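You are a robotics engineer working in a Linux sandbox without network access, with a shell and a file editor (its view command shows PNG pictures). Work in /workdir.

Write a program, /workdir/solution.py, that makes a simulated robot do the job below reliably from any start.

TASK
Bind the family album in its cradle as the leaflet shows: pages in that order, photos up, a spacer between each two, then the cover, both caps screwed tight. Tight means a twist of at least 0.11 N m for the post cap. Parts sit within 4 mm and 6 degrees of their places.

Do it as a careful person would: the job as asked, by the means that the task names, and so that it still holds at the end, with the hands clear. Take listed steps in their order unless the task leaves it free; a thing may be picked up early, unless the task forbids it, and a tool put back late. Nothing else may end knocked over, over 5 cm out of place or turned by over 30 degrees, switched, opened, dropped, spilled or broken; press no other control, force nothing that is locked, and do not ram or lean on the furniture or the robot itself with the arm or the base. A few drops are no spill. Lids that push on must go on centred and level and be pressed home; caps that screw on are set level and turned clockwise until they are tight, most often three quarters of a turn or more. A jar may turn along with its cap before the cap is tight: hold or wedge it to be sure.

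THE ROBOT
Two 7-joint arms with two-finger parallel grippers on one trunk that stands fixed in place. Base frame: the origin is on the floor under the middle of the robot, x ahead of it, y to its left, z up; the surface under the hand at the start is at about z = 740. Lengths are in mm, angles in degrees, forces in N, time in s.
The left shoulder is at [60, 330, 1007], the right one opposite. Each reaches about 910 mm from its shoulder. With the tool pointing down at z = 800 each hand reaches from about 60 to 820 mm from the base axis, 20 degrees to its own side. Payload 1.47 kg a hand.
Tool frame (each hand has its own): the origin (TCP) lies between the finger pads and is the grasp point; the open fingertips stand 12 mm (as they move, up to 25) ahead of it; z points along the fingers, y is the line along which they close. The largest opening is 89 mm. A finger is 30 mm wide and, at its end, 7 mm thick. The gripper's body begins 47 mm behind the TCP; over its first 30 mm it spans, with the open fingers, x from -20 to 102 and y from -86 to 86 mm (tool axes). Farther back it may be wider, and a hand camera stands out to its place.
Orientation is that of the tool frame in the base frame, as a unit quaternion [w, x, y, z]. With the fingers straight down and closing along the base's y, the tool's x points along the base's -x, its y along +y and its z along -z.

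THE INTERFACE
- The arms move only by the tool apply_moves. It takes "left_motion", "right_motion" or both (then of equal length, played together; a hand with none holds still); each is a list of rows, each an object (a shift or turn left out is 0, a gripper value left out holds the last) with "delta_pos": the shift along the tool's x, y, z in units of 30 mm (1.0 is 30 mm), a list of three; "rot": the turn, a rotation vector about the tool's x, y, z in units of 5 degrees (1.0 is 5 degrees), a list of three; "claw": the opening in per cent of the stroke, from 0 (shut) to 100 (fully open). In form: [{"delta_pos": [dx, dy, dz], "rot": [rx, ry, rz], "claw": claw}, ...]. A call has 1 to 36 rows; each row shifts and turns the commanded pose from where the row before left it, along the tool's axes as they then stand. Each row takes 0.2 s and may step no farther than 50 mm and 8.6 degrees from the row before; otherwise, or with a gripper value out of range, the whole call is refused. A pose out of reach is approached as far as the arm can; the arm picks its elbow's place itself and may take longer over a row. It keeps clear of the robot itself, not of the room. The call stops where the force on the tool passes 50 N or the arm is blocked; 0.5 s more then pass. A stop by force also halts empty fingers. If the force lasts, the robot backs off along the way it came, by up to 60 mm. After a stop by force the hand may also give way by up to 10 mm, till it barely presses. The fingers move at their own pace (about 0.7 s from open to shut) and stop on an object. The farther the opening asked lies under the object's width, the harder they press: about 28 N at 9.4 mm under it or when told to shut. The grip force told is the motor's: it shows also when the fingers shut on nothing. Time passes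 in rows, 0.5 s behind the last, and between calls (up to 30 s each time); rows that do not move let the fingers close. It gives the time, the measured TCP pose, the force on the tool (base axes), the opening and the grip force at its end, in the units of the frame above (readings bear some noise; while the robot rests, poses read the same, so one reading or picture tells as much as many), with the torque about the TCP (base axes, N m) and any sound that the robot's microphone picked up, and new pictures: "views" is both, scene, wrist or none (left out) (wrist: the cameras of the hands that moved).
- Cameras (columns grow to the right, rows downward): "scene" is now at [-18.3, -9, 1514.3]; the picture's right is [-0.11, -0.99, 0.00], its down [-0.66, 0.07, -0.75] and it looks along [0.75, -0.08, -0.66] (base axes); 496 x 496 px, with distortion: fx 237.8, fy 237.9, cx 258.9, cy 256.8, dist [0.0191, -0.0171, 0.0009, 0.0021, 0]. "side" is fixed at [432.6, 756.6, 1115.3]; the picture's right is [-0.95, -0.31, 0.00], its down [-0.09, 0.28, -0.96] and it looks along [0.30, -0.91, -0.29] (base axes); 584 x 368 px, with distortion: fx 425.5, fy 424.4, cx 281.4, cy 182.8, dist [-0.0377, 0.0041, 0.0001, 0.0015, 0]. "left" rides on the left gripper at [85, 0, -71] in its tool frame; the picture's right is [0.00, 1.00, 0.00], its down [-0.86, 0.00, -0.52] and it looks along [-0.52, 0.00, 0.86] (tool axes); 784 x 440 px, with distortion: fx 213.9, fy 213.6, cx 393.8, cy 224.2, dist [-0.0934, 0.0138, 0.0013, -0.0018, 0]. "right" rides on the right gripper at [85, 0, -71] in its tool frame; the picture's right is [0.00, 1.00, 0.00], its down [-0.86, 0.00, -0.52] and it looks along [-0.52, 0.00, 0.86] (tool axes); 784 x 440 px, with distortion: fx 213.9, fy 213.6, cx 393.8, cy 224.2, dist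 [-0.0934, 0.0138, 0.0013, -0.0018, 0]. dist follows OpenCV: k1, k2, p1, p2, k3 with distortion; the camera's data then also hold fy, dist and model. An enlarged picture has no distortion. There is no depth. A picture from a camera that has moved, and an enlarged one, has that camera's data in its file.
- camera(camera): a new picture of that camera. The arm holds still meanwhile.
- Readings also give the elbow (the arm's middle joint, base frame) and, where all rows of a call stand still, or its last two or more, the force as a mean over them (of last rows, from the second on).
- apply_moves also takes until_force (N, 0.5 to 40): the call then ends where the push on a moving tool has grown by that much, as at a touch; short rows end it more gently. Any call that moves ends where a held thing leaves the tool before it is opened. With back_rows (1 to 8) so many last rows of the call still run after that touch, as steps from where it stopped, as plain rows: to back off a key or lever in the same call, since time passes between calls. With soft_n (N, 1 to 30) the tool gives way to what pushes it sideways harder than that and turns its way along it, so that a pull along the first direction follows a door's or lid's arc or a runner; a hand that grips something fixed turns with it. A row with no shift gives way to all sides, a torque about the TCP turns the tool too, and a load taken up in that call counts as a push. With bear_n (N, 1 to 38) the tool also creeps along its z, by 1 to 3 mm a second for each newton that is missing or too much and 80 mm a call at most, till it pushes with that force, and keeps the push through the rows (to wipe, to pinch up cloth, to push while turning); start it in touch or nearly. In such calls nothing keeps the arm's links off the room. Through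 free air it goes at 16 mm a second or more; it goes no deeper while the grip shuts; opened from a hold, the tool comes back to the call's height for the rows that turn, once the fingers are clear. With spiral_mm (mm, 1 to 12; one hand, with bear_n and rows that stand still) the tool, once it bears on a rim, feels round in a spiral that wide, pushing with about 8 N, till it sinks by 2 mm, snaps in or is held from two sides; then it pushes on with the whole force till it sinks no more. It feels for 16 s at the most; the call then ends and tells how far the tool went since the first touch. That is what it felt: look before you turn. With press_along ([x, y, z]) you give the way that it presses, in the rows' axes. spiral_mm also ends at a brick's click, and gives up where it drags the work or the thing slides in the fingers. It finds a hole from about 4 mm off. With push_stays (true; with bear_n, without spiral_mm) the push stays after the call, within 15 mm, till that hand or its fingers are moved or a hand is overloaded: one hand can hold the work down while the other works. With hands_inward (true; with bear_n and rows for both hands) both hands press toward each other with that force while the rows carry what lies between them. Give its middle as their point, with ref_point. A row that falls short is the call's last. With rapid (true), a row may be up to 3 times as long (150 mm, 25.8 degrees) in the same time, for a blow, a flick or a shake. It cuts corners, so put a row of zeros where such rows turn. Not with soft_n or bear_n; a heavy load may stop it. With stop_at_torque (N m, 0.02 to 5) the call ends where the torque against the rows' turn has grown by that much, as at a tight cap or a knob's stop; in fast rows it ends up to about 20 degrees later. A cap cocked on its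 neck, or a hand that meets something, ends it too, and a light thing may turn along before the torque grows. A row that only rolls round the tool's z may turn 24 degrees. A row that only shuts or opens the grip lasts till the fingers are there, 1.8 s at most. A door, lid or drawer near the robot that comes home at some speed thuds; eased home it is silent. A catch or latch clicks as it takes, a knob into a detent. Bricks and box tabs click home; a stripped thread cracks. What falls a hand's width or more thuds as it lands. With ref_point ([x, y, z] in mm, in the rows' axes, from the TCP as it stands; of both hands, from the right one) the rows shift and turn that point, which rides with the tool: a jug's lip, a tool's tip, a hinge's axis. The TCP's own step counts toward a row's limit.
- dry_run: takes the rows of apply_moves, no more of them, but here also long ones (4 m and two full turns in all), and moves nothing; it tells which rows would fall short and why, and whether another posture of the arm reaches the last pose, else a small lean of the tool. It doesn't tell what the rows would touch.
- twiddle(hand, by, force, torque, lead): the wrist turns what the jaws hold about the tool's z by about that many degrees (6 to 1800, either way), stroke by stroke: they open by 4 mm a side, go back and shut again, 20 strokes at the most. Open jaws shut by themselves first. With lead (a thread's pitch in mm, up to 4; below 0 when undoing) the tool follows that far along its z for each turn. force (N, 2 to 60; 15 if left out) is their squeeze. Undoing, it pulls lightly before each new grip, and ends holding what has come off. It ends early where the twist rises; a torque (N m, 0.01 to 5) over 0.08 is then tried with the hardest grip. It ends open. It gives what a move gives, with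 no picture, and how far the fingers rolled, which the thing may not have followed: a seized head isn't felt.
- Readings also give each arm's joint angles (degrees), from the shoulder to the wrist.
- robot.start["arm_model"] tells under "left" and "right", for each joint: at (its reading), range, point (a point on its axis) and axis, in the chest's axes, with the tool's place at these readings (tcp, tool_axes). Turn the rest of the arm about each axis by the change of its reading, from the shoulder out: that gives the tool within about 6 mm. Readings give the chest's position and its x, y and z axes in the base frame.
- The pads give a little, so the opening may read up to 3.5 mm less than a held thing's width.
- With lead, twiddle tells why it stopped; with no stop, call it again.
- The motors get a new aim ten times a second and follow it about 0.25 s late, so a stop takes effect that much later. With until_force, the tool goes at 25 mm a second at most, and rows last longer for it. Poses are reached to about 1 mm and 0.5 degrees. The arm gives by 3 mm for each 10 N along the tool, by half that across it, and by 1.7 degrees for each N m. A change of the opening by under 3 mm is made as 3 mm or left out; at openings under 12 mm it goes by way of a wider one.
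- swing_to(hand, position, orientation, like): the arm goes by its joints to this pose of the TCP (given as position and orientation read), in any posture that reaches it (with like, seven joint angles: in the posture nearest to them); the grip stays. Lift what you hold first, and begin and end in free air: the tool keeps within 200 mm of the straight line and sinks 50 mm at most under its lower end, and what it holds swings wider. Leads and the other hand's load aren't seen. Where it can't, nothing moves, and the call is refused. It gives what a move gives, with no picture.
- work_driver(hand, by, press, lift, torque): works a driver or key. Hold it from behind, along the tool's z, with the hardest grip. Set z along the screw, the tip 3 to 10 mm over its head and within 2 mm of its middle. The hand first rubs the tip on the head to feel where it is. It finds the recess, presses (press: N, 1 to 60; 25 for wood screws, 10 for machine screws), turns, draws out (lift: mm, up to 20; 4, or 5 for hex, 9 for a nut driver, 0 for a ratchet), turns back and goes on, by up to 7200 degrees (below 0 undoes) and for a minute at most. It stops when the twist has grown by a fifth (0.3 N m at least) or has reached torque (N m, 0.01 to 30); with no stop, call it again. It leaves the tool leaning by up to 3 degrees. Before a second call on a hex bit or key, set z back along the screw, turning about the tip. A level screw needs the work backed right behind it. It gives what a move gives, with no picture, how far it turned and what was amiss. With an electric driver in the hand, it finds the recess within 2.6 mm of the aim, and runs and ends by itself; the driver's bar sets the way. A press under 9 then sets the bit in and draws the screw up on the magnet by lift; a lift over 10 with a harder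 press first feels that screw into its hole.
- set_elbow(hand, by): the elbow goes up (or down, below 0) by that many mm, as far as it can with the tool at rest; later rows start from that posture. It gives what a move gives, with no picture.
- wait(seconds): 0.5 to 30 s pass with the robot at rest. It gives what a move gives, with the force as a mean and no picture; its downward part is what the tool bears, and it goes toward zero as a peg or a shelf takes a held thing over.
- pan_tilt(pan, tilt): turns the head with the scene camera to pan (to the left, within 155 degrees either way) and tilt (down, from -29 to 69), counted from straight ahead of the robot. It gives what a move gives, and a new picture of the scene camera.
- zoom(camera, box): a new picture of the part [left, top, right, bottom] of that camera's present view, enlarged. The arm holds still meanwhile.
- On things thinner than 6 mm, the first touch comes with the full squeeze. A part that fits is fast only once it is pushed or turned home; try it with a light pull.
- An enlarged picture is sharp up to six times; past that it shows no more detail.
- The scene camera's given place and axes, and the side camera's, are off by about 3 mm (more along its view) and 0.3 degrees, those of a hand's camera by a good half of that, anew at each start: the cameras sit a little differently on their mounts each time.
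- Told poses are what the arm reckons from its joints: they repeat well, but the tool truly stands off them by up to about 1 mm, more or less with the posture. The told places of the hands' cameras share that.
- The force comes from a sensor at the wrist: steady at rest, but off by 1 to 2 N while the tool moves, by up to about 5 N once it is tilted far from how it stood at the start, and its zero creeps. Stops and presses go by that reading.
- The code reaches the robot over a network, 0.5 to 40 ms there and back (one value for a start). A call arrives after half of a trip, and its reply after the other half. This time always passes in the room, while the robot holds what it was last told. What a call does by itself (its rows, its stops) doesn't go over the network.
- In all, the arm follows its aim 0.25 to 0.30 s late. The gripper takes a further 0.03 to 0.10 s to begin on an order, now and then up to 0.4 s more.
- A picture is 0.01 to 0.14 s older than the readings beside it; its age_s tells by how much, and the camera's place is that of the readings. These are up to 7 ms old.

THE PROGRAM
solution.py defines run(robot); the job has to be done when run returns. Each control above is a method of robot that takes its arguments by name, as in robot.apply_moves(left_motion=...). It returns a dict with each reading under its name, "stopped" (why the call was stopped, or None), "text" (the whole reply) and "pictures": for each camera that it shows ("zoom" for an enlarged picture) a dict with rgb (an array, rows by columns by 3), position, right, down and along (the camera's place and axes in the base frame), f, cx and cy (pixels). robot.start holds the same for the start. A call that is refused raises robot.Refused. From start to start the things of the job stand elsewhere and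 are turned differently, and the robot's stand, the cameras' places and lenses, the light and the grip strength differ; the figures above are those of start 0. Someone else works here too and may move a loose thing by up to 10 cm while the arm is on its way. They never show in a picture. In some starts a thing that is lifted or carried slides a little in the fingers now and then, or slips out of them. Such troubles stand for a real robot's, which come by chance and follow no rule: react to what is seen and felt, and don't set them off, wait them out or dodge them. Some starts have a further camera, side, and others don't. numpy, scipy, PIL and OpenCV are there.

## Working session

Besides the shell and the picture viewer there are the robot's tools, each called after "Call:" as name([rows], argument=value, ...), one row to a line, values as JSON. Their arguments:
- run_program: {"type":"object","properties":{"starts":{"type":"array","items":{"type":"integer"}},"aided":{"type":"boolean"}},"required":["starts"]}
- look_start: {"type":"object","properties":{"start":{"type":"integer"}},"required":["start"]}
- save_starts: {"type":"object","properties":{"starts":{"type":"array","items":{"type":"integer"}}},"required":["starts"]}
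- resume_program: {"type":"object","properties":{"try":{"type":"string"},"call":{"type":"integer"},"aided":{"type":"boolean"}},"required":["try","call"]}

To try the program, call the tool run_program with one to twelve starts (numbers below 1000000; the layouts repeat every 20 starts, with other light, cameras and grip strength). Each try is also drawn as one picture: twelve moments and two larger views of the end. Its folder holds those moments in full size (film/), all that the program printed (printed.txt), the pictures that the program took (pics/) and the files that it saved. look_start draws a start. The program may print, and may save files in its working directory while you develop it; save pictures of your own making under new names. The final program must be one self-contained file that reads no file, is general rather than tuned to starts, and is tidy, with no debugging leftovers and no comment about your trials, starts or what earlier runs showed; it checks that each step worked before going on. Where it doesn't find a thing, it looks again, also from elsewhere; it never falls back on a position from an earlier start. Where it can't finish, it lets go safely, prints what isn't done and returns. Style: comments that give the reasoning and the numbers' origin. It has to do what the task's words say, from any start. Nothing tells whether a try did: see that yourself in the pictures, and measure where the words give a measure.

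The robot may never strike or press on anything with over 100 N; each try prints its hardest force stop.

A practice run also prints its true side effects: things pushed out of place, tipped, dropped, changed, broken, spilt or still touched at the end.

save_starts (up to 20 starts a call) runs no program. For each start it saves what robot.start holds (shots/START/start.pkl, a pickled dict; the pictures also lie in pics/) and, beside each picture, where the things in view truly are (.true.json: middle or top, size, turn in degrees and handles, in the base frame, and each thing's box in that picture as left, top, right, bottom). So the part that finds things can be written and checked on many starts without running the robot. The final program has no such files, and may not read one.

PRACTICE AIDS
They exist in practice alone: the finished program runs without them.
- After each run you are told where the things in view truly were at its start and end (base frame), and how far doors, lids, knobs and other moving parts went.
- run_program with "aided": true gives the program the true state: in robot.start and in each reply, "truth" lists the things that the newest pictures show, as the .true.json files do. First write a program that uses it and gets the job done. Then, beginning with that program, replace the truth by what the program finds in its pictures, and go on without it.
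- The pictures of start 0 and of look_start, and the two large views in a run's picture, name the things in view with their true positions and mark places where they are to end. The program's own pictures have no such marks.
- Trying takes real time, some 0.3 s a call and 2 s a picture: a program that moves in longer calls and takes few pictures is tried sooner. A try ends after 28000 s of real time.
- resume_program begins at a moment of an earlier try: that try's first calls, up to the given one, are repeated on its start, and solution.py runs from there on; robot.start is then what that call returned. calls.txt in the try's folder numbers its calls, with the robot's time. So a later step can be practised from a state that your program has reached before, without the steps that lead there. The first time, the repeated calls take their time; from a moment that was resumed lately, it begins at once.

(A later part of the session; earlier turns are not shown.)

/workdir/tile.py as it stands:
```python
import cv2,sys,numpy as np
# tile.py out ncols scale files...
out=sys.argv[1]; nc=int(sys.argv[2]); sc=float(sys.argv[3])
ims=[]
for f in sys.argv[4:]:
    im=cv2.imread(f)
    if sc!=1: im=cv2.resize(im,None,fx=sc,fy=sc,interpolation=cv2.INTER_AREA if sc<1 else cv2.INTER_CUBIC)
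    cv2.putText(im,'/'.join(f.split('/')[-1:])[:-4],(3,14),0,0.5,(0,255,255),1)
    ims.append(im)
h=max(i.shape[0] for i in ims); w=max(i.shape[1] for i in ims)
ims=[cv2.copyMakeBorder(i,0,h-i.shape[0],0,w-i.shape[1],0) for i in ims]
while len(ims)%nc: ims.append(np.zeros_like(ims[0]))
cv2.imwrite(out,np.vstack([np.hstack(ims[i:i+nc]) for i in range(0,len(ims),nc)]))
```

Call:
run_program(starts=[300,301,302,303,304,305,306,307,308,309,310,311])

```text
start 300: the program ran to its end; ended at 276 s after 184 calls; force stops 0; side effects: album page green on the floor; picture: runs/047_start300/film.png
truly, at the start (base frame, mm): album page middle [642.0, -302.0, 840.0], turned -7.0 degrees; spacer strip middle [722.0, 285.0, 756.0], turned -90.0 degrees; album page middle [725.0, -312.0, 840.0], turned -7.0 degrees; spacer strip middle [722.0, 230.0, 756.0], turned -90.0 degrees; album page middle [600.0, -298.0, 840.0], turned -7.0 degrees; spacer strip middle [722.0, 175.0, 756.0], turned -90.0 degrees; album page middle [685.0, -307.0, 840.0], turned -7.0 degrees; album cover middle [761.0, -316.0, 840.0], turned 173.0 degrees; post cap middle [621.0, 265.0, 750.0], turned 124.0 degrees; post cap middle [632.0, 195.0, 750.0], turned 90.0 degrees
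truly, at the end (base frame, mm): album page middle [710.0, -36.0, 791.0], turned -89.0 degrees; spacer strip middle [722.0, 285.0, 756.0], turned -90.0 degrees; album page middle [710.0, -37.0, 796.0], turned -89.0 degrees; spacer strip middle [710.0, 42.0, 792.0], turned -89.0 degrees; album page middle [-132.0, -315.0, 2.0], turned 171.0 degrees; spacer strip middle [709.0, 42.0, 797.0], turned -89.0 degrees; album page middle [685.0, -307.0, 840.0], turned -7.0 degrees; album cover middle [761.0, -316.0, 840.0], turned -7.0 degrees; post cap middle [621.0, 265.0, 750.0], turned 124.0 degrees; post cap middle [632.0, 195.0, 750.0], turned 90.0 degrees
DROPPED 2 at 0.32 [ 457. -174. 1146.]
the right hand did not get to [ 495.  -40. 1127.]: DROPPED 2 at 0.32
calls 184

start 301: the program ran to its end; ended at 177 s after 126 calls; force stops 0; side effects: none; picture: runs/047_start301/film.png
truly, at the start (base frame, mm): album page middle [492.0, -317.0, 840.0], turned -5.0 degrees; spacer strip middle [559.0, 284.0, 756.0], turned -94.0 degrees; album page middle [576.0, -324.0, 840.0], turned -5.0 degrees; spacer strip middle [555.0, 229.0, 756.0], turned -94.0 degrees; album page middle [451.0, -313.0, 840.0], turned -5.0 degrees; spacer strip middle [551.0, 174.0, 756.0], turned -94.0 degrees; album page middle [536.0, -321.0, 840.0], turned -5.0 degrees; album cover middle [612.0, -327.0, 840.0], turned 174.0 degrees; post cap middle [468.0, 271.0, 750.0], turned 86.0 degrees; post cap middle [463.0, 201.0, 750.0], turned 86.0 degrees; page rack middle [529.0, -320.0, 758.0], turned -95.0 degrees; album back middle [560.0, -30.0, 800.0], turned -90.0 degrees; binding cradle middle [560.0, -30.0, 765.0], turned -90.0 degrees; binding tray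 middle [533.0, 231.0, 747.0], turned -94.0 degrees; checked napkin middle [709.0, -633.0, 760.0], its own corners [[637.0, -584.0, 741.0], [678.0, -693.0, 741.0], [677.0, -669.0, 778.0], [765.0, -512.0, 743.0]], 22% lying open
truly, at the end (base frame, mm): album page middle [560.0, -37.0, 791.0], turned -89.0 degrees; spacer strip middle [559.0, 43.0, 792.0], turned -89.0 degrees; album page middle [465.0, -195.0, 828.0], turned -27.0 degrees; spacer strip middle [555.0, 229.0, 756.0], turned -94.0 degrees; album page middle [451.0, -313.0, 840.0], turned -5.0 degrees; spacer strip middle [551.0, 174.0, 756.0], turned -94.0 degrees; album page middle [536.0, -321.0, 840.0], turned -5.0 degrees; album cover middle [612.0, -327.0, 840.0], turned -9.0 degrees; post cap middle [468.0, 271.0, 750.0], turned 86.0 degrees; post cap middle [463.0, 201.0, 750.0], turned 86.0 degrees; page rack middle [529.0, -320.0, 758.0], turned -95.0 degrees
DROPPED 1 at 0.38 [ 459. -164. 1144.]
the right hand did not get to [ 495.  -40. 1127.]: DROPPED 1 at 0.38
calls 126

start 302: the program ran to its end; ended at 255 s after 186 calls; force stops 0; side effects: none; picture: runs/047_start302/film.png
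truly, at the start (base frame, mm): album page middle [430.0, -271.0, 840.0], turned -9.0 degrees; spacer strip middle [522.0, 335.0, 756.0], turned -90.0 degrees; album page middle [513.0, -285.0, 840.0], turned -9.0 degrees; spacer strip middle [522.0, 280.0, 756.0], turned -90.0 degrees; album page middle [389.0, -264.0, 840.0], turned -9.0 degrees; spacer strip middle [522.0, 225.0, 756.0], turned -90.0 degrees; album page middle [473.0, -278.0, 840.0], turned -9.0 degrees; album cover middle [548.0, -291.0, 840.0], turned 170.0 degrees; post cap middle [432.0, 315.0, 750.0], turned 90.0 degrees; post cap middle [432.0, 245.0, 750.0], turned 90.0 degrees; album back middle [510.0, 20.0, 800.0], turned -90.0 degrees; binding cradle middle [510.0, 20.0, 765.0], turned -90.0 degrees; page rack middle [466.0, -277.0, 758.0], turned -99.0 degrees; album leaflet middle [790.0, 53.0, 873.0], turned -106.0 degrees; binding tray middle [500.0, 280.0, 747.0], turned -90.0 degrees
truly, at the end (base frame, mm): album page middle [510.0, 12.0, 790.0], turned -89.0 degrees; spacer strip middle [522.0, 335.0, 756.0], turned -90.0 degrees; album page middle [510.0, 12.0, 795.0], turned -89.0 degrees; spacer strip middle [510.0, 91.0, 791.0], turned -89.0 degrees; album page middle [467.0, -104.0, 783.0], turned 91.0 degrees; spacer strip middle [509.0, 89.0, 809.0], turned -91.0 degrees; album page middle [473.0, -278.0, 840.0], turned -9.0 degrees; album cover middle [548.0, -291.0, 840.0], turned -10.0 degrees; post cap middle [432.0, 315.0, 750.0], turned 90.0 degrees; post cap middle [432.0, 245.0, 750.0], turned 90.0 degrees; page rack middle [466.0, -277.0, 758.0], turned -99.0 degrees; binding tray middle [500.0, 280.0, 747.0], turned -90.0 degrees
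DROPPED 2 at 0.38 [ 468. -135. 1143.]
the right hand did not get to [ 495.  -40. 1127.]: DROPPED 2 at 0.38
calls 186

start 303: the program ran to its end; ended at 94 s after 62 calls; force stops 0; side effects: none; picture: runs/047_start303/film.png
truly, at the start (base frame, mm): album page middle [493.0, -163.0, 840.0], turned -10.0 degrees; spacer strip middle [572.0, 435.0, 756.0], turned -90.0 degrees; album page middle [576.0, -178.0, 840.0], turned -10.0 degrees; spacer strip middle [572.0, 380.0, 756.0], turned -90.0 degrees; album page middle [452.0, -156.0, 840.0], turned -10.0 degrees; spacer strip middle [572.0, 325.0, 756.0], turned -90.0 degrees; album page middle [536.0, -171.0, 840.0], turned -10.0 degrees; album cover middle [611.0, -184.0, 840.0], turned 169.0 degrees; post cap middle [482.0, 415.0, 750.0], turned 90.0 degrees; post cap middle [482.0, 345.0, 750.0], turned 90.0 degrees; album back middle [560.0, 120.0, 800.0], turned -90.0 degrees; binding cradle middle [560.0, 120.0, 765.0], turned -90.0 degrees; page rack middle [529.0, -170.0, 758.0], turned -100.0 degrees; binding tray middle [550.0, 380.0, 747.0], turned -90.0 degrees
truly, at the end (base frame, mm): album page middle [547.0, -185.0, 932.0], turned -17.0 degrees; spacer strip middle [572.0, 435.0, 756.0], turned -90.0 degrees; album page middle [576.0, -178.0, 840.0], turned -10.0 degrees; spacer strip middle [572.0, 380.0, 756.0], turned -90.0 degrees; album page middle [438.0, -154.0, 840.0], turned 170.0 degrees; spacer strip middle [572.0, 325.0, 756.0], turned -90.0 degrees; album page middle [536.0, -171.0, 840.0], turned -10.0 degrees; album cover middle [616.0, -185.0, 840.0], turned -10.0 degrees; post cap middle [482.0, 415.0, 750.0], turned 90.0 degrees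; post cap middle [482.0, 345.0, 750.0], turned 90.0 degrees; binding tray middle [550.0, 380.0, 747.0], turned -90.0 degrees
DROPPED 0 at 0.42 [ 473. -116. 1139.]
the right hand did not get to [ 495.  -40. 1127.]: DROPPED 0 at 0.42
calls 62

start 304: the program ran to its end; ended at 128 s after 93 calls; force stops 0; side effects: none; picture: runs/047_start304/film.png
truly, at the start (base frame, mm): album page middle [603.0, -221.0, 840.0], turned 8.0 degrees; spacer strip middle [699.0, 377.0, 756.0], turned -99.0 degrees; album page middle [686.0, -210.0, 840.0], turned 8.0 degrees; spacer strip middle [691.0, 323.0, 756.0], turned -99.0 degrees; album page middle [562.0, -227.0, 840.0], turned 8.0 degrees; spacer strip middle [682.0, 269.0, 756.0], turned -99.0 degrees; album page middle [646.0, -216.0, 840.0], turned 8.0 degrees; album cover middle [722.0, -205.0, 840.0], turned -173.0 degrees; post cap middle [607.0, 372.0, 750.0], turned 81.0 degrees; post cap middle [581.0, 314.0, 750.0], turned 28.0 degrees; album back middle [660.0, 70.0, 800.0], turned -90.0 degrees; binding cradle middle [660.0, 70.0, 765.0], turned -90.0 degrees; binding tray middle [669.0, 326.0, 747.0], turned -99.0 degrees
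truly, at the end (base frame, mm): album page middle [603.0, -221.0, 840.0], turned 8.0 degrees; spacer strip middle [699.0, 377.0, 756.0], turned -99.0 degrees; album page middle [686.0, -210.0, 840.0], turned 8.0 degrees; spacer strip middle [691.0, 323.0, 756.0], turned -99.0 degrees; album page middle [562.0, -227.0, 840.0], turned 8.0 degrees; spacer strip middle [682.0, 269.0, 756.0], turned -99.0 degrees; album page middle [646.0, -216.0, 840.0], turned 8.0 degrees; album cover middle [722.0, -205.0, 840.0], turned -173.0 degrees; post cap middle [607.0, 372.0, 750.0], turned 81.0 degrees; post cap middle [581.0, 314.0, 750.0], turned 28.0 degrees
it is not where it was seen
it is not where it was seen
it is not where it was seen
it is not where it was seen
it is not where it was seen
calls 93

start 305: the program ran to its end; ended at 163 s after 123 calls; force stops 0; side effects: none; picture: runs/047_start305/film.png
truly, at the start (base frame, mm): album page middle [546.0, -373.0, 840.0], turned 1.0 degrees; spacer strip middle [602.0, 233.0, 756.0], turned -93.0 degrees; album page middle [630.0, -371.0, 840.0], turned 1.0 degrees; spacer strip middle [599.0, 178.0, 756.0], turned -93.0 degrees; album page middle [504.0, -374.0, 840.0], turned 1.0 degrees; spacer strip middle [597.0, 123.0, 756.0], turned -93.0 degrees; album page middle [589.0, -372.0, 840.0], turned 1.0 degrees; album cover middle [665.0, -370.0, 840.0], turned -179.0 degrees; post cap middle [498.0, 205.0, 750.0], turned 91.0 degrees; post cap middle [505.0, 135.0, 750.0], turned -169.0 degrees; album back middle [610.0, -80.0, 800.0], turned -90.0 degrees; binding cradle middle [610.0, -80.0, 765.0], turned -90.0 degrees; binding tray middle [577.0, 179.0, 747.0], turned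 -93.0 degrees
truly, at the end (base frame, mm): album page middle [410.0, -77.0, 742.0], turned 134.0 degrees; spacer strip middle [602.0, 233.0, 756.0], turned -93.0 degrees; album page middle [630.0, -371.0, 840.0], turned 1.0 degrees; spacer strip middle [599.0, 178.0, 756.0], turned -93.0 degrees; album page middle [504.0, -374.0, 840.0], turned 1.0 degrees; spacer strip middle [597.0, 123.0, 756.0], turned -93.0 degrees; album page middle [589.0, -372.0, 840.0], turned 1.0 degrees; album cover middle [665.0, -370.0, 840.0], turned 5.0 degrees; post cap middle [498.0, 205.0, 750.0], turned 91.0 degrees; post cap middle [505.0, 135.0, 750.0], turned -169.0 degrees; page rack middle [582.0, -372.0, 758.0], turned -89.0 degrees
the right hand did not get to [ 495.  -40. 1127.]: stopped in row 17 (right hand): the held thing left the tool; the commanded pose is now the measured one
it is not where it was seen
page 1 cannot be seen
page 1 cannot be seen
it is not where it was seen
calls 123

start 306: the program ran to its end; ended at 220 s after 147 calls; force stops 0; side effects: none; picture: runs/047_start306/film.png
truly, at the start (base frame, mm): album page middle [635.0, -300.0, 840.0], turned -5.0 degrees; spacer strip middle [724.0, 283.0, 756.0], turned -91.0 degrees; album page middle [718.0, -307.0, 840.0], turned -5.0 degrees; spacer strip middle [724.0, 228.0, 756.0], turned -91.0 degrees; album page middle [593.0, -297.0, 840.0], turned -5.0 degrees; spacer strip middle [723.0, 173.0, 756.0], turned -91.0 degrees; album page middle [678.0, -304.0, 840.0], turned -5.0 degrees; album cover middle [754.0, -310.0, 840.0], turned 174.0 degrees; post cap middle [634.0, 264.0, 750.0], turned 89.0 degrees; post cap middle [633.0, 194.0, 750.0], turned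 89.0 degrees; album back middle [710.0, -30.0, 800.0], turned -90.0 degrees
truly, at the end (base frame, mm): album page middle [710.0, -36.0, 791.0], turned -89.0 degrees; spacer strip middle [724.0, 283.0, 756.0], turned -91.0 degrees; album page middle [704.0, -310.0, 840.0], turned 175.0 degrees; spacer strip middle [709.0, 43.0, 792.0], turned -89.0 degrees; album page middle [593.0, -297.0, 840.0], turned -5.0 degrees; spacer strip middle [723.0, 173.0, 756.0], turned -91.0 degrees; album page middle [678.0, -304.0, 840.0], turned -5.0 degrees; album cover middle [754.0, -310.0, 840.0], turned -4.0 degrees; post cap middle [634.0, 264.0, 750.0], turned 89.0 degrees; post cap middle [633.0, 194.0, 750.0], turned 89.0 degrees
the right hand did not get to [ 712. -332.  978.]: stopped in row 5 (right hand): the held thing left the tool; the commanded pose is now the measured one
it is not where it was seen
it is not where it was seen
the fingers met something beside it
calls 147

start 307: the program ran to its end; ended at 184 s after 122 calls; force stops 0; side effects: none; picture: runs/047_start307/film.png
truly, at the start (base frame, mm): album page middle [605.0, -192.0, 840.0], turned 7.0 degrees; spacer strip middle [678.0, 436.0, 756.0], turned -101.0 degrees; album page middle [689.0, -183.0, 840.0], turned 7.0 degrees; spacer strip middle [668.0, 382.0, 756.0], turned -101.0 degrees; album page middle [563.0, -197.0, 840.0], turned 7.0 degrees; spacer strip middle [658.0, 328.0, 756.0], turned -101.0 degrees; album page middle [648.0, -187.0, 840.0], turned 7.0 degrees; album cover middle [724.0, -178.0, 840.0], turned -174.0 degrees; post cap middle [587.0, 441.0, 750.0], turned 64.0 degrees; post cap middle [564.0, 379.0, 750.0], turned -120.0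 degrees; album back middle [660.0, 120.0, 800.0], turned -90.0 degrees; page rack middle [641.0, -188.0, 758.0], turned -83.0 degrees; binding cradle middle [660.0, 120.0, 765.0], turned -90.0 degrees; binding tray middle [646.0, 386.0, 747.0], turned -101.0 degrees
truly, at the end (base frame, mm): album page middle [660.0, 116.0, 791.0], turned -89.0 degrees; spacer strip middle [678.0, 436.0, 756.0], turned -101.0 degrees; album page middle [513.0, 59.0, 747.0], turned 127.0 degrees; spacer strip middle [668.0, 382.0, 756.0], turned -101.0 degrees; album page middle [563.0, -197.0, 840.0], turned 7.0 degrees; spacer strip middle [659.0, 194.0, 792.0], turned -89.0 degrees; album page middle [648.0, -187.0, 840.0], turned 7.0 degrees; album cover middle [724.0, -178.0, 840.0], turned 11.0 degrees; post cap middle [587.0, 441.0, 750.0], turned 64.0 degrees; post cap middle [564.0, 379.0, 750.0], turned -120.0 degrees
DROPPED 1 at 0.61 [ 473. -116. 1126.]
the right hand did not get to [ 495.  -40. 1127.]: DROPPED 1 at 0.61
calls 122

start 308: the program ran to its end; ended at 93 s after 62 calls; force stops 0; side effects: none; picture: runs/047_start308/film.png
truly, at the start (base frame, mm): album page middle [579.0, -292.0, 840.0], turned 25.0 degrees; spacer strip middle [710.0, 329.0, 756.0], turned -99.0 degrees; album page middle [656.0, -257.0, 840.0], turned 25.0 degrees; spacer strip middle [701.0, 275.0, 756.0], turned -99.0 degrees; album page middle [541.0, -310.0, 840.0], turned 25.0 degrees; spacer strip middle [692.0, 220.0, 756.0], turned -99.0 degrees; album page middle [619.0, -274.0, 840.0], turned 25.0 degrees; album cover middle [688.0, -242.0, 840.0], turned -156.0 degrees; post cap middle [618.0, 323.0, 750.0], turned 81.0 degrees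; post cap middle [607.0, 254.0, 750.0], turned 81.0 degrees; album back middle [660.0, 20.0, 800.0], turned -90.0 degrees; binding cradle middle [660.0, 20.0, 765.0], turned -90.0 degrees; page rack middle [612.0, -277.0, 758.0], turned -65.0 degrees
truly, at the end (base frame, mm): album page middle [472.0, -338.0, 761.0], turned -64.0 degrees; spacer strip middle [710.0, 329.0, 756.0], turned -99.0 degrees; album page middle [656.0, -257.0, 840.0], turned 25.0 degrees; spacer strip middle [701.0, 275.0, 756.0], turned -99.0 degrees; album page middle [541.0, -310.0, 840.0], turned 25.0 degrees; spacer strip middle [692.0, 220.0, 756.0], turned -99.0 degrees; album page middle [619.0, -274.0, 840.0], turned 25.0 degrees; album cover middle [688.0, -242.0, 840.0], turned 56.0 degrees; post cap middle [618.0, 323.0, 750.0], turned 81.0 degrees; post cap middle [607.0, 254.0, 750.0], turned 81.0 degrees
DROPPED 0 at 0.35 [ 456. -173. 1146.]
the right hand did not get to [ 495.  -40. 1127.]: DROPPED 0 at 0.35
calls 62

start 309: the program ran to its end; ended at 263 s after 188 calls; force stops 0; side effects: none; picture: runs/047_start309/film.png
truly, at the start (base frame, mm): album page middle [445.0, -256.0, 840.0], turned -4.0 degrees; spacer strip middle [560.0, 331.0, 756.0], turned -101.0 degrees; album page middle [529.0, -263.0, 840.0], turned -4.0 degrees; spacer strip middle [549.0, 277.0, 756.0], turned -101.0 degrees; album page middle [403.0, -253.0, 840.0], turned -4.0 degrees; spacer strip middle [539.0, 223.0, 756.0], turned -101.0 degrees; album page middle [489.0, -260.0, 840.0], turned -4.0 degrees; album cover middle [565.0, -266.0, 840.0], turned 175.0 degrees; post cap middle [467.0, 328.0, 750.0], turned 79.0 degrees; post cap middle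 [455.0, 259.0, 750.0], turned 79.0 degrees; album back middle [510.0, 20.0, 800.0], turned -90.0 degrees; page rack middle [481.0, -259.0, 758.0], turned -94.0 degrees; binding cradle middle [510.0, 20.0, 765.0], turned -90.0 degrees; binding tray middle [528.0, 281.0, 747.0], turned -101.0 degrees
truly, at the end (base frame, mm): album page middle [510.0, 13.0, 791.0], turned -89.0 degrees; spacer strip middle [560.0, 331.0, 756.0], turned -101.0 degrees; album page middle [510.0, 13.0, 796.0], turned -89.0 degrees; spacer strip middle [509.0, 92.0, 797.0], turned -89.0 degrees; album page middle [359.0, -79.0, 747.0], turned 131.0 degrees; spacer strip middle [510.0, 91.0, 792.0], turned -89.0 degrees; album page middle [489.0, -260.0, 840.0], turned -4.0 degrees; album cover middle [565.0, -266.0, 840.0], turned 12.0 degrees; post cap middle [467.0, 328.0, 750.0], turned 79.0 degrees; post cap middle [455.0, 259.0, 750.0], turned 79.0 degrees; page rack middle [481.0, -259.0, 758.0], turned -94.0 degrees
DROPPED 2 at 0.54 [ 474. -116. 1140.]
the right hand did not get to [ 495.  -40. 1127.]: DROPPED 2 at 0.54
calls 188

start 310: the program ran to its end; ended at 334 s after 231 calls; force stops 0; side effects: none; picture: runs/047_start310/film.png
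truly, at the start (base frame, mm): album page middle [488.0, -243.0, 840.0], turned 17.0 degrees; spacer strip middle [544.0, 378.0, 756.0], turned -94.0 degrees; album page middle [568.0, -219.0, 840.0], turned 17.0 degrees; spacer strip middle [540.0, 323.0, 756.0], turned -94.0 degrees; album page middle [447.0, -255.0, 840.0], turned 17.0 degrees; spacer strip middle [537.0, 268.0, 756.0], turned -94.0 degrees; album page middle [529.0, -231.0, 840.0], turned 17.0 degrees; album cover middle [602.0, -209.0, 840.0], turned -164.0 degrees; post cap middle [453.0, 364.0, 750.0], turned 86.0 degrees; post cap middle [448.0, 294.0, 750.0], turned 86.0 degrees; page rack middle [522.0, -233.0, 758.0], turned -73.0 degrees; album back middle [560.0, 70.0, 800.0], turned -90.0 degrees; binding cradle middle [560.0, 70.0, 765.0], turned -90.0 degrees
truly, at the end (base frame, mm): album page middle [560.0, 63.0, 791.0], turned -89.0 degrees; spacer strip middle [558.0, 140.0, 797.0], turned -89.0 degrees; album page middle [560.0, 62.0, 796.0], turned -89.0 degrees; spacer strip middle [540.0, 323.0, 756.0], turned -94.0 degrees; album page middle [534.0, 81.0, 811.0], turned -111.0 degrees; spacer strip middle [559.0, 141.0, 792.0], turned -89.0 degrees; album page middle [529.0, -231.0, 840.0], turned 17.0 degrees; album cover middle [602.0, -209.0, 840.0], turned 17.0 degrees; post cap middle [453.0, 364.0, 750.0], turned 86.0 degrees; post cap middle [448.0, 294.0, 750.0], turned 86.0 degrees; binding tray middle [518.0, 325.0, 747.0], turned -94.0 degrees
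it does not go over the posts
it is not where it was seen
page 3 cannot be seen
calls 231

start 311: the program ran to its end; ended at 340 s after 242 calls; force stops 0; side effects: none; picture: runs/047_start311/film.png
truly, at the start (base frame, mm): album page middle [483.0, -146.0, 840.0], turned -1.0 degrees; spacer strip middle [557.0, 434.0, 756.0], turned -93.0 degrees; album page middle [567.0, -147.0, 840.0], turned -1.0 degrees; spacer strip middle [554.0, 379.0, 756.0], turned -93.0 degrees; album page middle [441.0, -145.0, 840.0], turned -1.0 degrees; spacer strip middle [551.0, 325.0, 756.0], turned -93.0 degrees; album page middle [526.0, -146.0, 840.0], turned -1.0 degrees; album cover middle [602.0, -148.0, 840.0], turned 178.0 degrees; post cap middle [451.0, 433.0, 750.0], turned -115.0 degrees; post cap middle [462.0, 349.0, 750.0], turned 87.0 degrees; page rack middle [519.0, -146.0, 758.0], turned -91.0 degrees; album back middle [560.0, 120.0, 800.0], turned -90.0 degrees; binding cradle middle [560.0, 120.0, 765.0], turned -90.0 degrees
truly, at the end (base frame, mm): album page middle [560.0, 112.0, 791.0], turned -89.0 degrees; spacer strip middle [560.0, 191.0, 802.0], turned -89.0 degrees; album page middle [560.0, 112.0, 796.0], turned -89.0 degrees; spacer strip middle [559.0, 191.0, 792.0], turned -89.0 degrees; album page middle [560.0, 112.0, 801.0], turned -89.0 degrees; spacer strip middle [559.0, 191.0, 797.0], turned -89.0 degrees; album page middle [414.0, -401.0, 741.0], turned -84.0 degrees; album cover middle [602.0, -148.0, 840.0], turned -1.0 degrees; post cap middle [451.0, 433.0, 750.0], turned -115.0 degrees; post cap middle [462.0, 349.0, 750.0], turned 87.0 degrees; binding tray middle [532.0, 381.0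, 747.0], turned -93.0 degrees
DROPPED 3 at 0.07 [ 443. -221. 1147.]
the right hand did not get to [ 495.  -40. 1127.]: DROPPED 3 at 0.07
calls 242
```

```bash
cd /workdir && grep '#' runs/047_start304/log.txt | grep -E 'draw_sheet|see_rack' | cut -c1-200; echo; grep -E '#|left the' runs/047_start306/log.txt | tail -22 | cut -c1-200; echo; grep -E 'add_spacer|check_stack|line_up' runs/047_start302/log.txt | sed 's/ q\[[^]]*\]//' | tail -14 | cut -c1-200
F=""; for s in 300 301 302 303 305 306 307 308 309 311; do F="$F $(ls runs/047_start$s/*overviews.jpg | tail -4 | head -1)"; done; python - $F <<'E'
import sys,cv2,numpy as np
ims=[]
for f in sys.argv[1:]:
    im=cv2.imread(f); h,w=im.shape[:2]; im=im[int(h*.2):int(h*.8),int(w*.3):int(w*.95)]; im=cv2.resize(im,(420,388),interpolation=cv2.INTER_CUBIC)
    cv2.putText(im,f.split('start')[1][:3],(3,16),0,0.6,(0,255,255),2); ims.append(im)
ims+= [ims[0]*0]*2
cv2.imwrite('v/a.jpg',np.vstack([np.hstack(ims[i:i+4]) for i in (0,4,8)]))
E
```

```text
   #12 see_rack: [(0.79, np.float64(0.01)), (0.93, np.float64(0.01)), (0.81, np.float64(0.02)), (0.82, np.float64(0.0)), (0.82, np.float64(0.02))]
   #13 draw_sheet: 0.29 1.00 [ 613.   -219.28  929.79] 5.34 [0.16 0.24 0.35 0.28 0.04]
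   #15 see_rack: [(0.79, np.float64(0.01)), (0.93, np.float64(0.01)), (0.81, np.float64(0.02)), (0.82, np.float64(0.0)), (0.82, np.float64(0.01))]
   #16 draw_sheet: 0.31 1.00 [ 612.98 -219.19  929.67] 5.25 [0.15 0.23 0.35 0.28 0.05]
   #18 see_rack: [(0.79, np.float64(0.01)), (0.93, np.float64(0.01)), (0.81, np.float64(0.02)), (0.82, np.float64(0.0)), (0.82, np.float64(0.01))]
   #19 draw_sheet: 0.27 0.69 [ 608.82 -236.85  929.37] 6.11 [0.24 0.33 0.34 0.28 0.03]
   #21 see_rack: [(0.79, np.float64(0.01)), (0.93, np.float64(0.01)), (0.81, np.float64(0.02)), (0.82, np.float64(0.0)), (0.82, np.float64(0.01))]
   #22 draw_sheet: 0.31 1.00 [ 612.95 -219.3   930.  ] 5.22 [0.16 0.23 0.34 0.28 0.04]
   #24 see_rack: [(0.79, np.float64(0.01)), (0.93, np.float64(0.01)), (0.81, np.float64(0.02)), (0.82, np.float64(0.0)), (0.82, np.float64(0.01))]
   #25 draw_sheet: 0.28 1.00 [ 613.09 -219.22  929.78] 5.27 [0.16 0.24 0.35 0.29 0.04]

   #18 locate: check_stack 0.78 0.96 p[708.72  41.69 792.1 ] r[-0.   0.8  1. ] moved p[-1.44 -5.53  2.1 ] r[-0.   0.8  1.1]
   #19 see_spacers: 0.75 1.00 p[724.66 227.84 757.92] r[ 0.   0.  -0.6] 0.71
   #19 see_spacers: 0.75 1.00 p[725.26 282.76 758.19] r[ 0.   0.  -0.5] 0.72
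   #19 see_spacers: 0.74 1.00 p[724.02 172.78 757.71] r[ 0.   0.  -0.6] 0.70
   #19 see_spacers: 0.52 0.73 p[703.81 172.67 756.35] r[ 0.   0.  -0.5] 0.09
   #19 see_spacers: 0.52 0.73 p[703.86 228.08 757.62] r[ 0.   0.  -0.5] 0.10
   #19 see_spacers: 0.51 0.73 p[745.5  283.58 755.26] r[ 0.   0.  -0.8] 0.05
   #19 locate: find_parts 0.65 0.62 p[701.18 227.13 755.  ] r[ 0.   0.  -0.5] moved p[-3.82 -7.87  0.  ] r[ 0.   0.  -0.5]
   #20 locate: take_spacer 0.76 1.00 p[724.65 228.09 759.14] r[-0.  -1.2 -0.6] moved p[-0.02  0.25  1.21] r[ 0.  -1.2 -0. ]
   #20 pick: 10.66
   #21 find_posts: 0.72 1.00 p[709.78  42.84 814.8 ] r[0.  0.  0.8]
   #22 locate: see_held_spacer 0.68 0.95 p[647.49  64.82 848.77] r[-0.2 -0.1  0.7] moved p[-0.52  0.23  0.17] r[-0.  -0.2 -0.2]
   #23 locate: see_held_spacer 0.67 0.96 p[709.15  42.59 822.24] r[-0.   0.3  0.8] moved p[-0.55  0.05  0.07] r[0.  0.3 0.2]
   #23 line_up: 0.63
   #24 locate: check_stack 0.76 1.00 p[709.73  43.81 794.02] r[-0.   0.3  1. ] moved p[-0.03  0.97  1.02] r[-0.   0.3  0.2]
   #25 draw_sheet: 0.73 0.94 [ 727.29 -308.36  929.98] 5.31 [0.02 0.34 0.7  0.7 ]
102 t157 r _dropcall:1554<carry:268 p[710.9, -332.2, 975.2] q[1, 40, -2, 59, 1, 82, -86] F[0.1, -0.2, -0.6] T[0.02, 0.02, 0.0] w0.0 g23  stopped in row 5 (right hand): the held thing left the tool; th
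   #26 draw_sheet: 0.29 0.92 [ 748.9  -310.34  929.35] 0.22 [0.08 0.23 0.34 0.27]
   #28 see_rack: [(0.88, np.float64(0.04)), (0.71, np.float64(0.04)), (0.53, np.float64(0.03)), (0.87, np.float64(0.01))]
   #29 draw_sheet: 0.58 0.58 [ 696.76 -309.46  929.8 ] 1.46 [0.02 0.24 0.56 0.41]
   #31 see_rack: [(0.88, np.float64(0.04)), (0.71, np.float64(0.04)), (0.53, np.float64(0.03)), (0.87, np.float64(0.01))]
   #32 draw_sheet: 0.56 0.61 [ 696.65 -309.14  929.69] 1.84 [0.03 0.24 0.57 0.4 ]

93 t131 l _dropcall:1554<add_spacer:1296 p[449.6, 100.9, 861.6] F[0.0, -0.2, 0.3] T[0.03, -0.01, 0.0] w59.5 g0   
   #25 locate: check_stack 0.64 1.00 p[509.18  92.91 795.34] r[ 0.  -1.2  1.4] moved p[0.17 0.34 2.34] r[-0.  -1.2  0.4]
123 t174 l _dropcall:1554<line_up:1082 p[454.7, -26.8, 837.5] F[0.2, -0.4, 0.5] T[-0.01, 0.1, 0.05] w2.0 g23   
   #30 line_up: 0.21
   #31 locate: check_stack 0.85 0.98 p[510.22  89.82 797.07] r[-0.   0.7  1.1] moved p[-0.27 -1.49  2.07] r[-0.   0.7  0.3]
148 t206 l _dropcall:1554<line_up:1082 p[510.2, 90.6, 834.8] F[0.2, -0.3, 0.1] T[0.06, 0.02, 0.01] w21.5 g28   
   #36 line_up: 1.13
150 t207 l _dropcall:1554<line_up:1082 p[509.3, 90.2, 835.0] F[-0.2, -0.2, 0.5] T[0.04, -0.03, 0.01] w21.5 g28   
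   #37 line_up: 0.56
152 t209 l _dropcall:1554<add_spacer:1289 p[509.5, 90.4, 820.9] F[0.0, -0.1, 0.9] T[0.02, 0.0, 0.01] w21.5 g28  stopped in row 6 (left hand): the force on the tool changed by as much as was asked; the
153 t210 l _dropcall:1554<add_spacer:1294 p[509.4, 90.4, 820.8] F[0.2, -0.1, 0.4] T[0.02, 0.03, 0.0] w26.8 g0   
154 t211 l _dropcall:1554<add_spacer:1295 p[509.4, 90.4, 850.5] F[0.1, 0.0, -0.2] T[0.01, 0.01, 0.0] w26.8 g0   
155 t212 l _dropcall:1554<add_spacer:1296 p[450.4, 97.7, 861.0] F[0.3, -0.5, 0.5] T[0.07, 0.04, 0.0] w59.5 g0   
   #38 locate: check_stack 0.70 1.00 p[509.54  90.97 799.41] r[-0.   0.3  0.2] moved p[ 0.62 -0.23  1.41] r[ 0.   0.3 -0.7]
```

View /workdir/v/a.jpg

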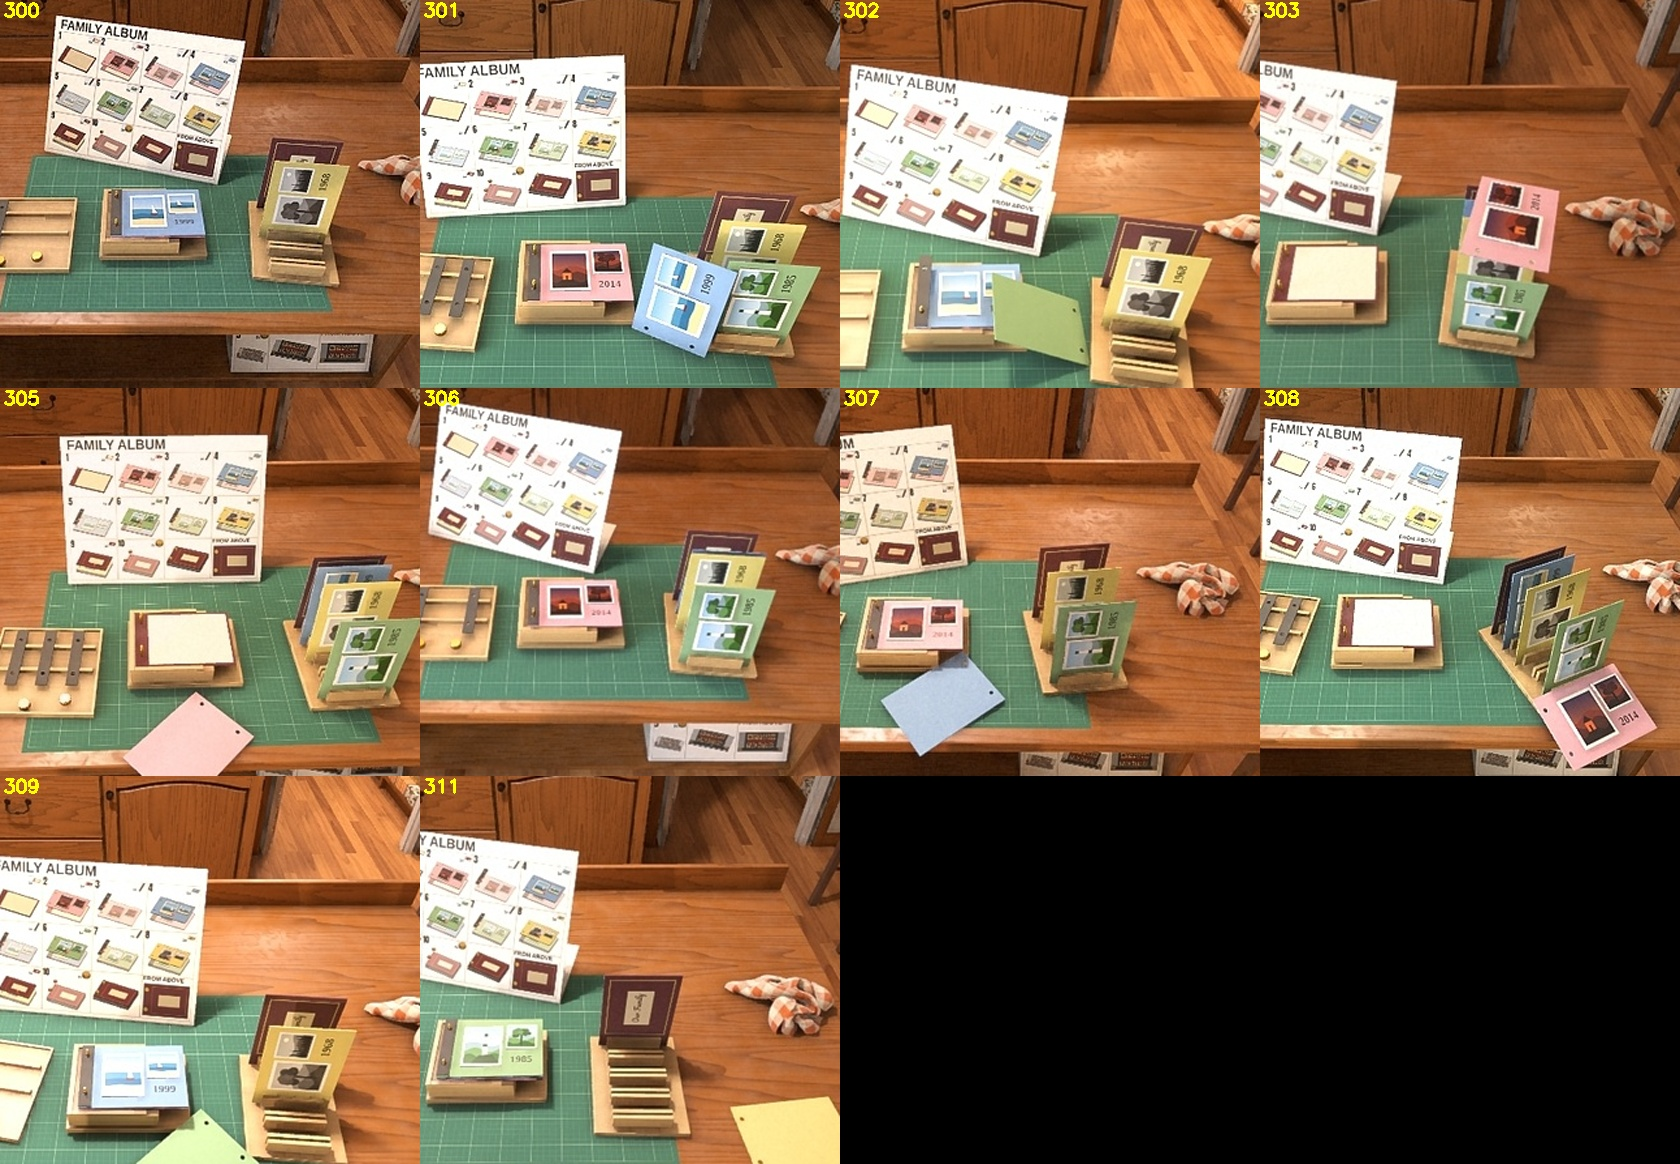

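```bash
cd /workdir && python tile.py v/a.jpg 2 1 runs/047_start304/013_draw_sheet.jpg runs/047_start304/012_see_rack.jpg runs/047_start306/029_draw_sheet.jpg runs/047_start306/028_see_rack.jpg
```

```text
(no output)
```

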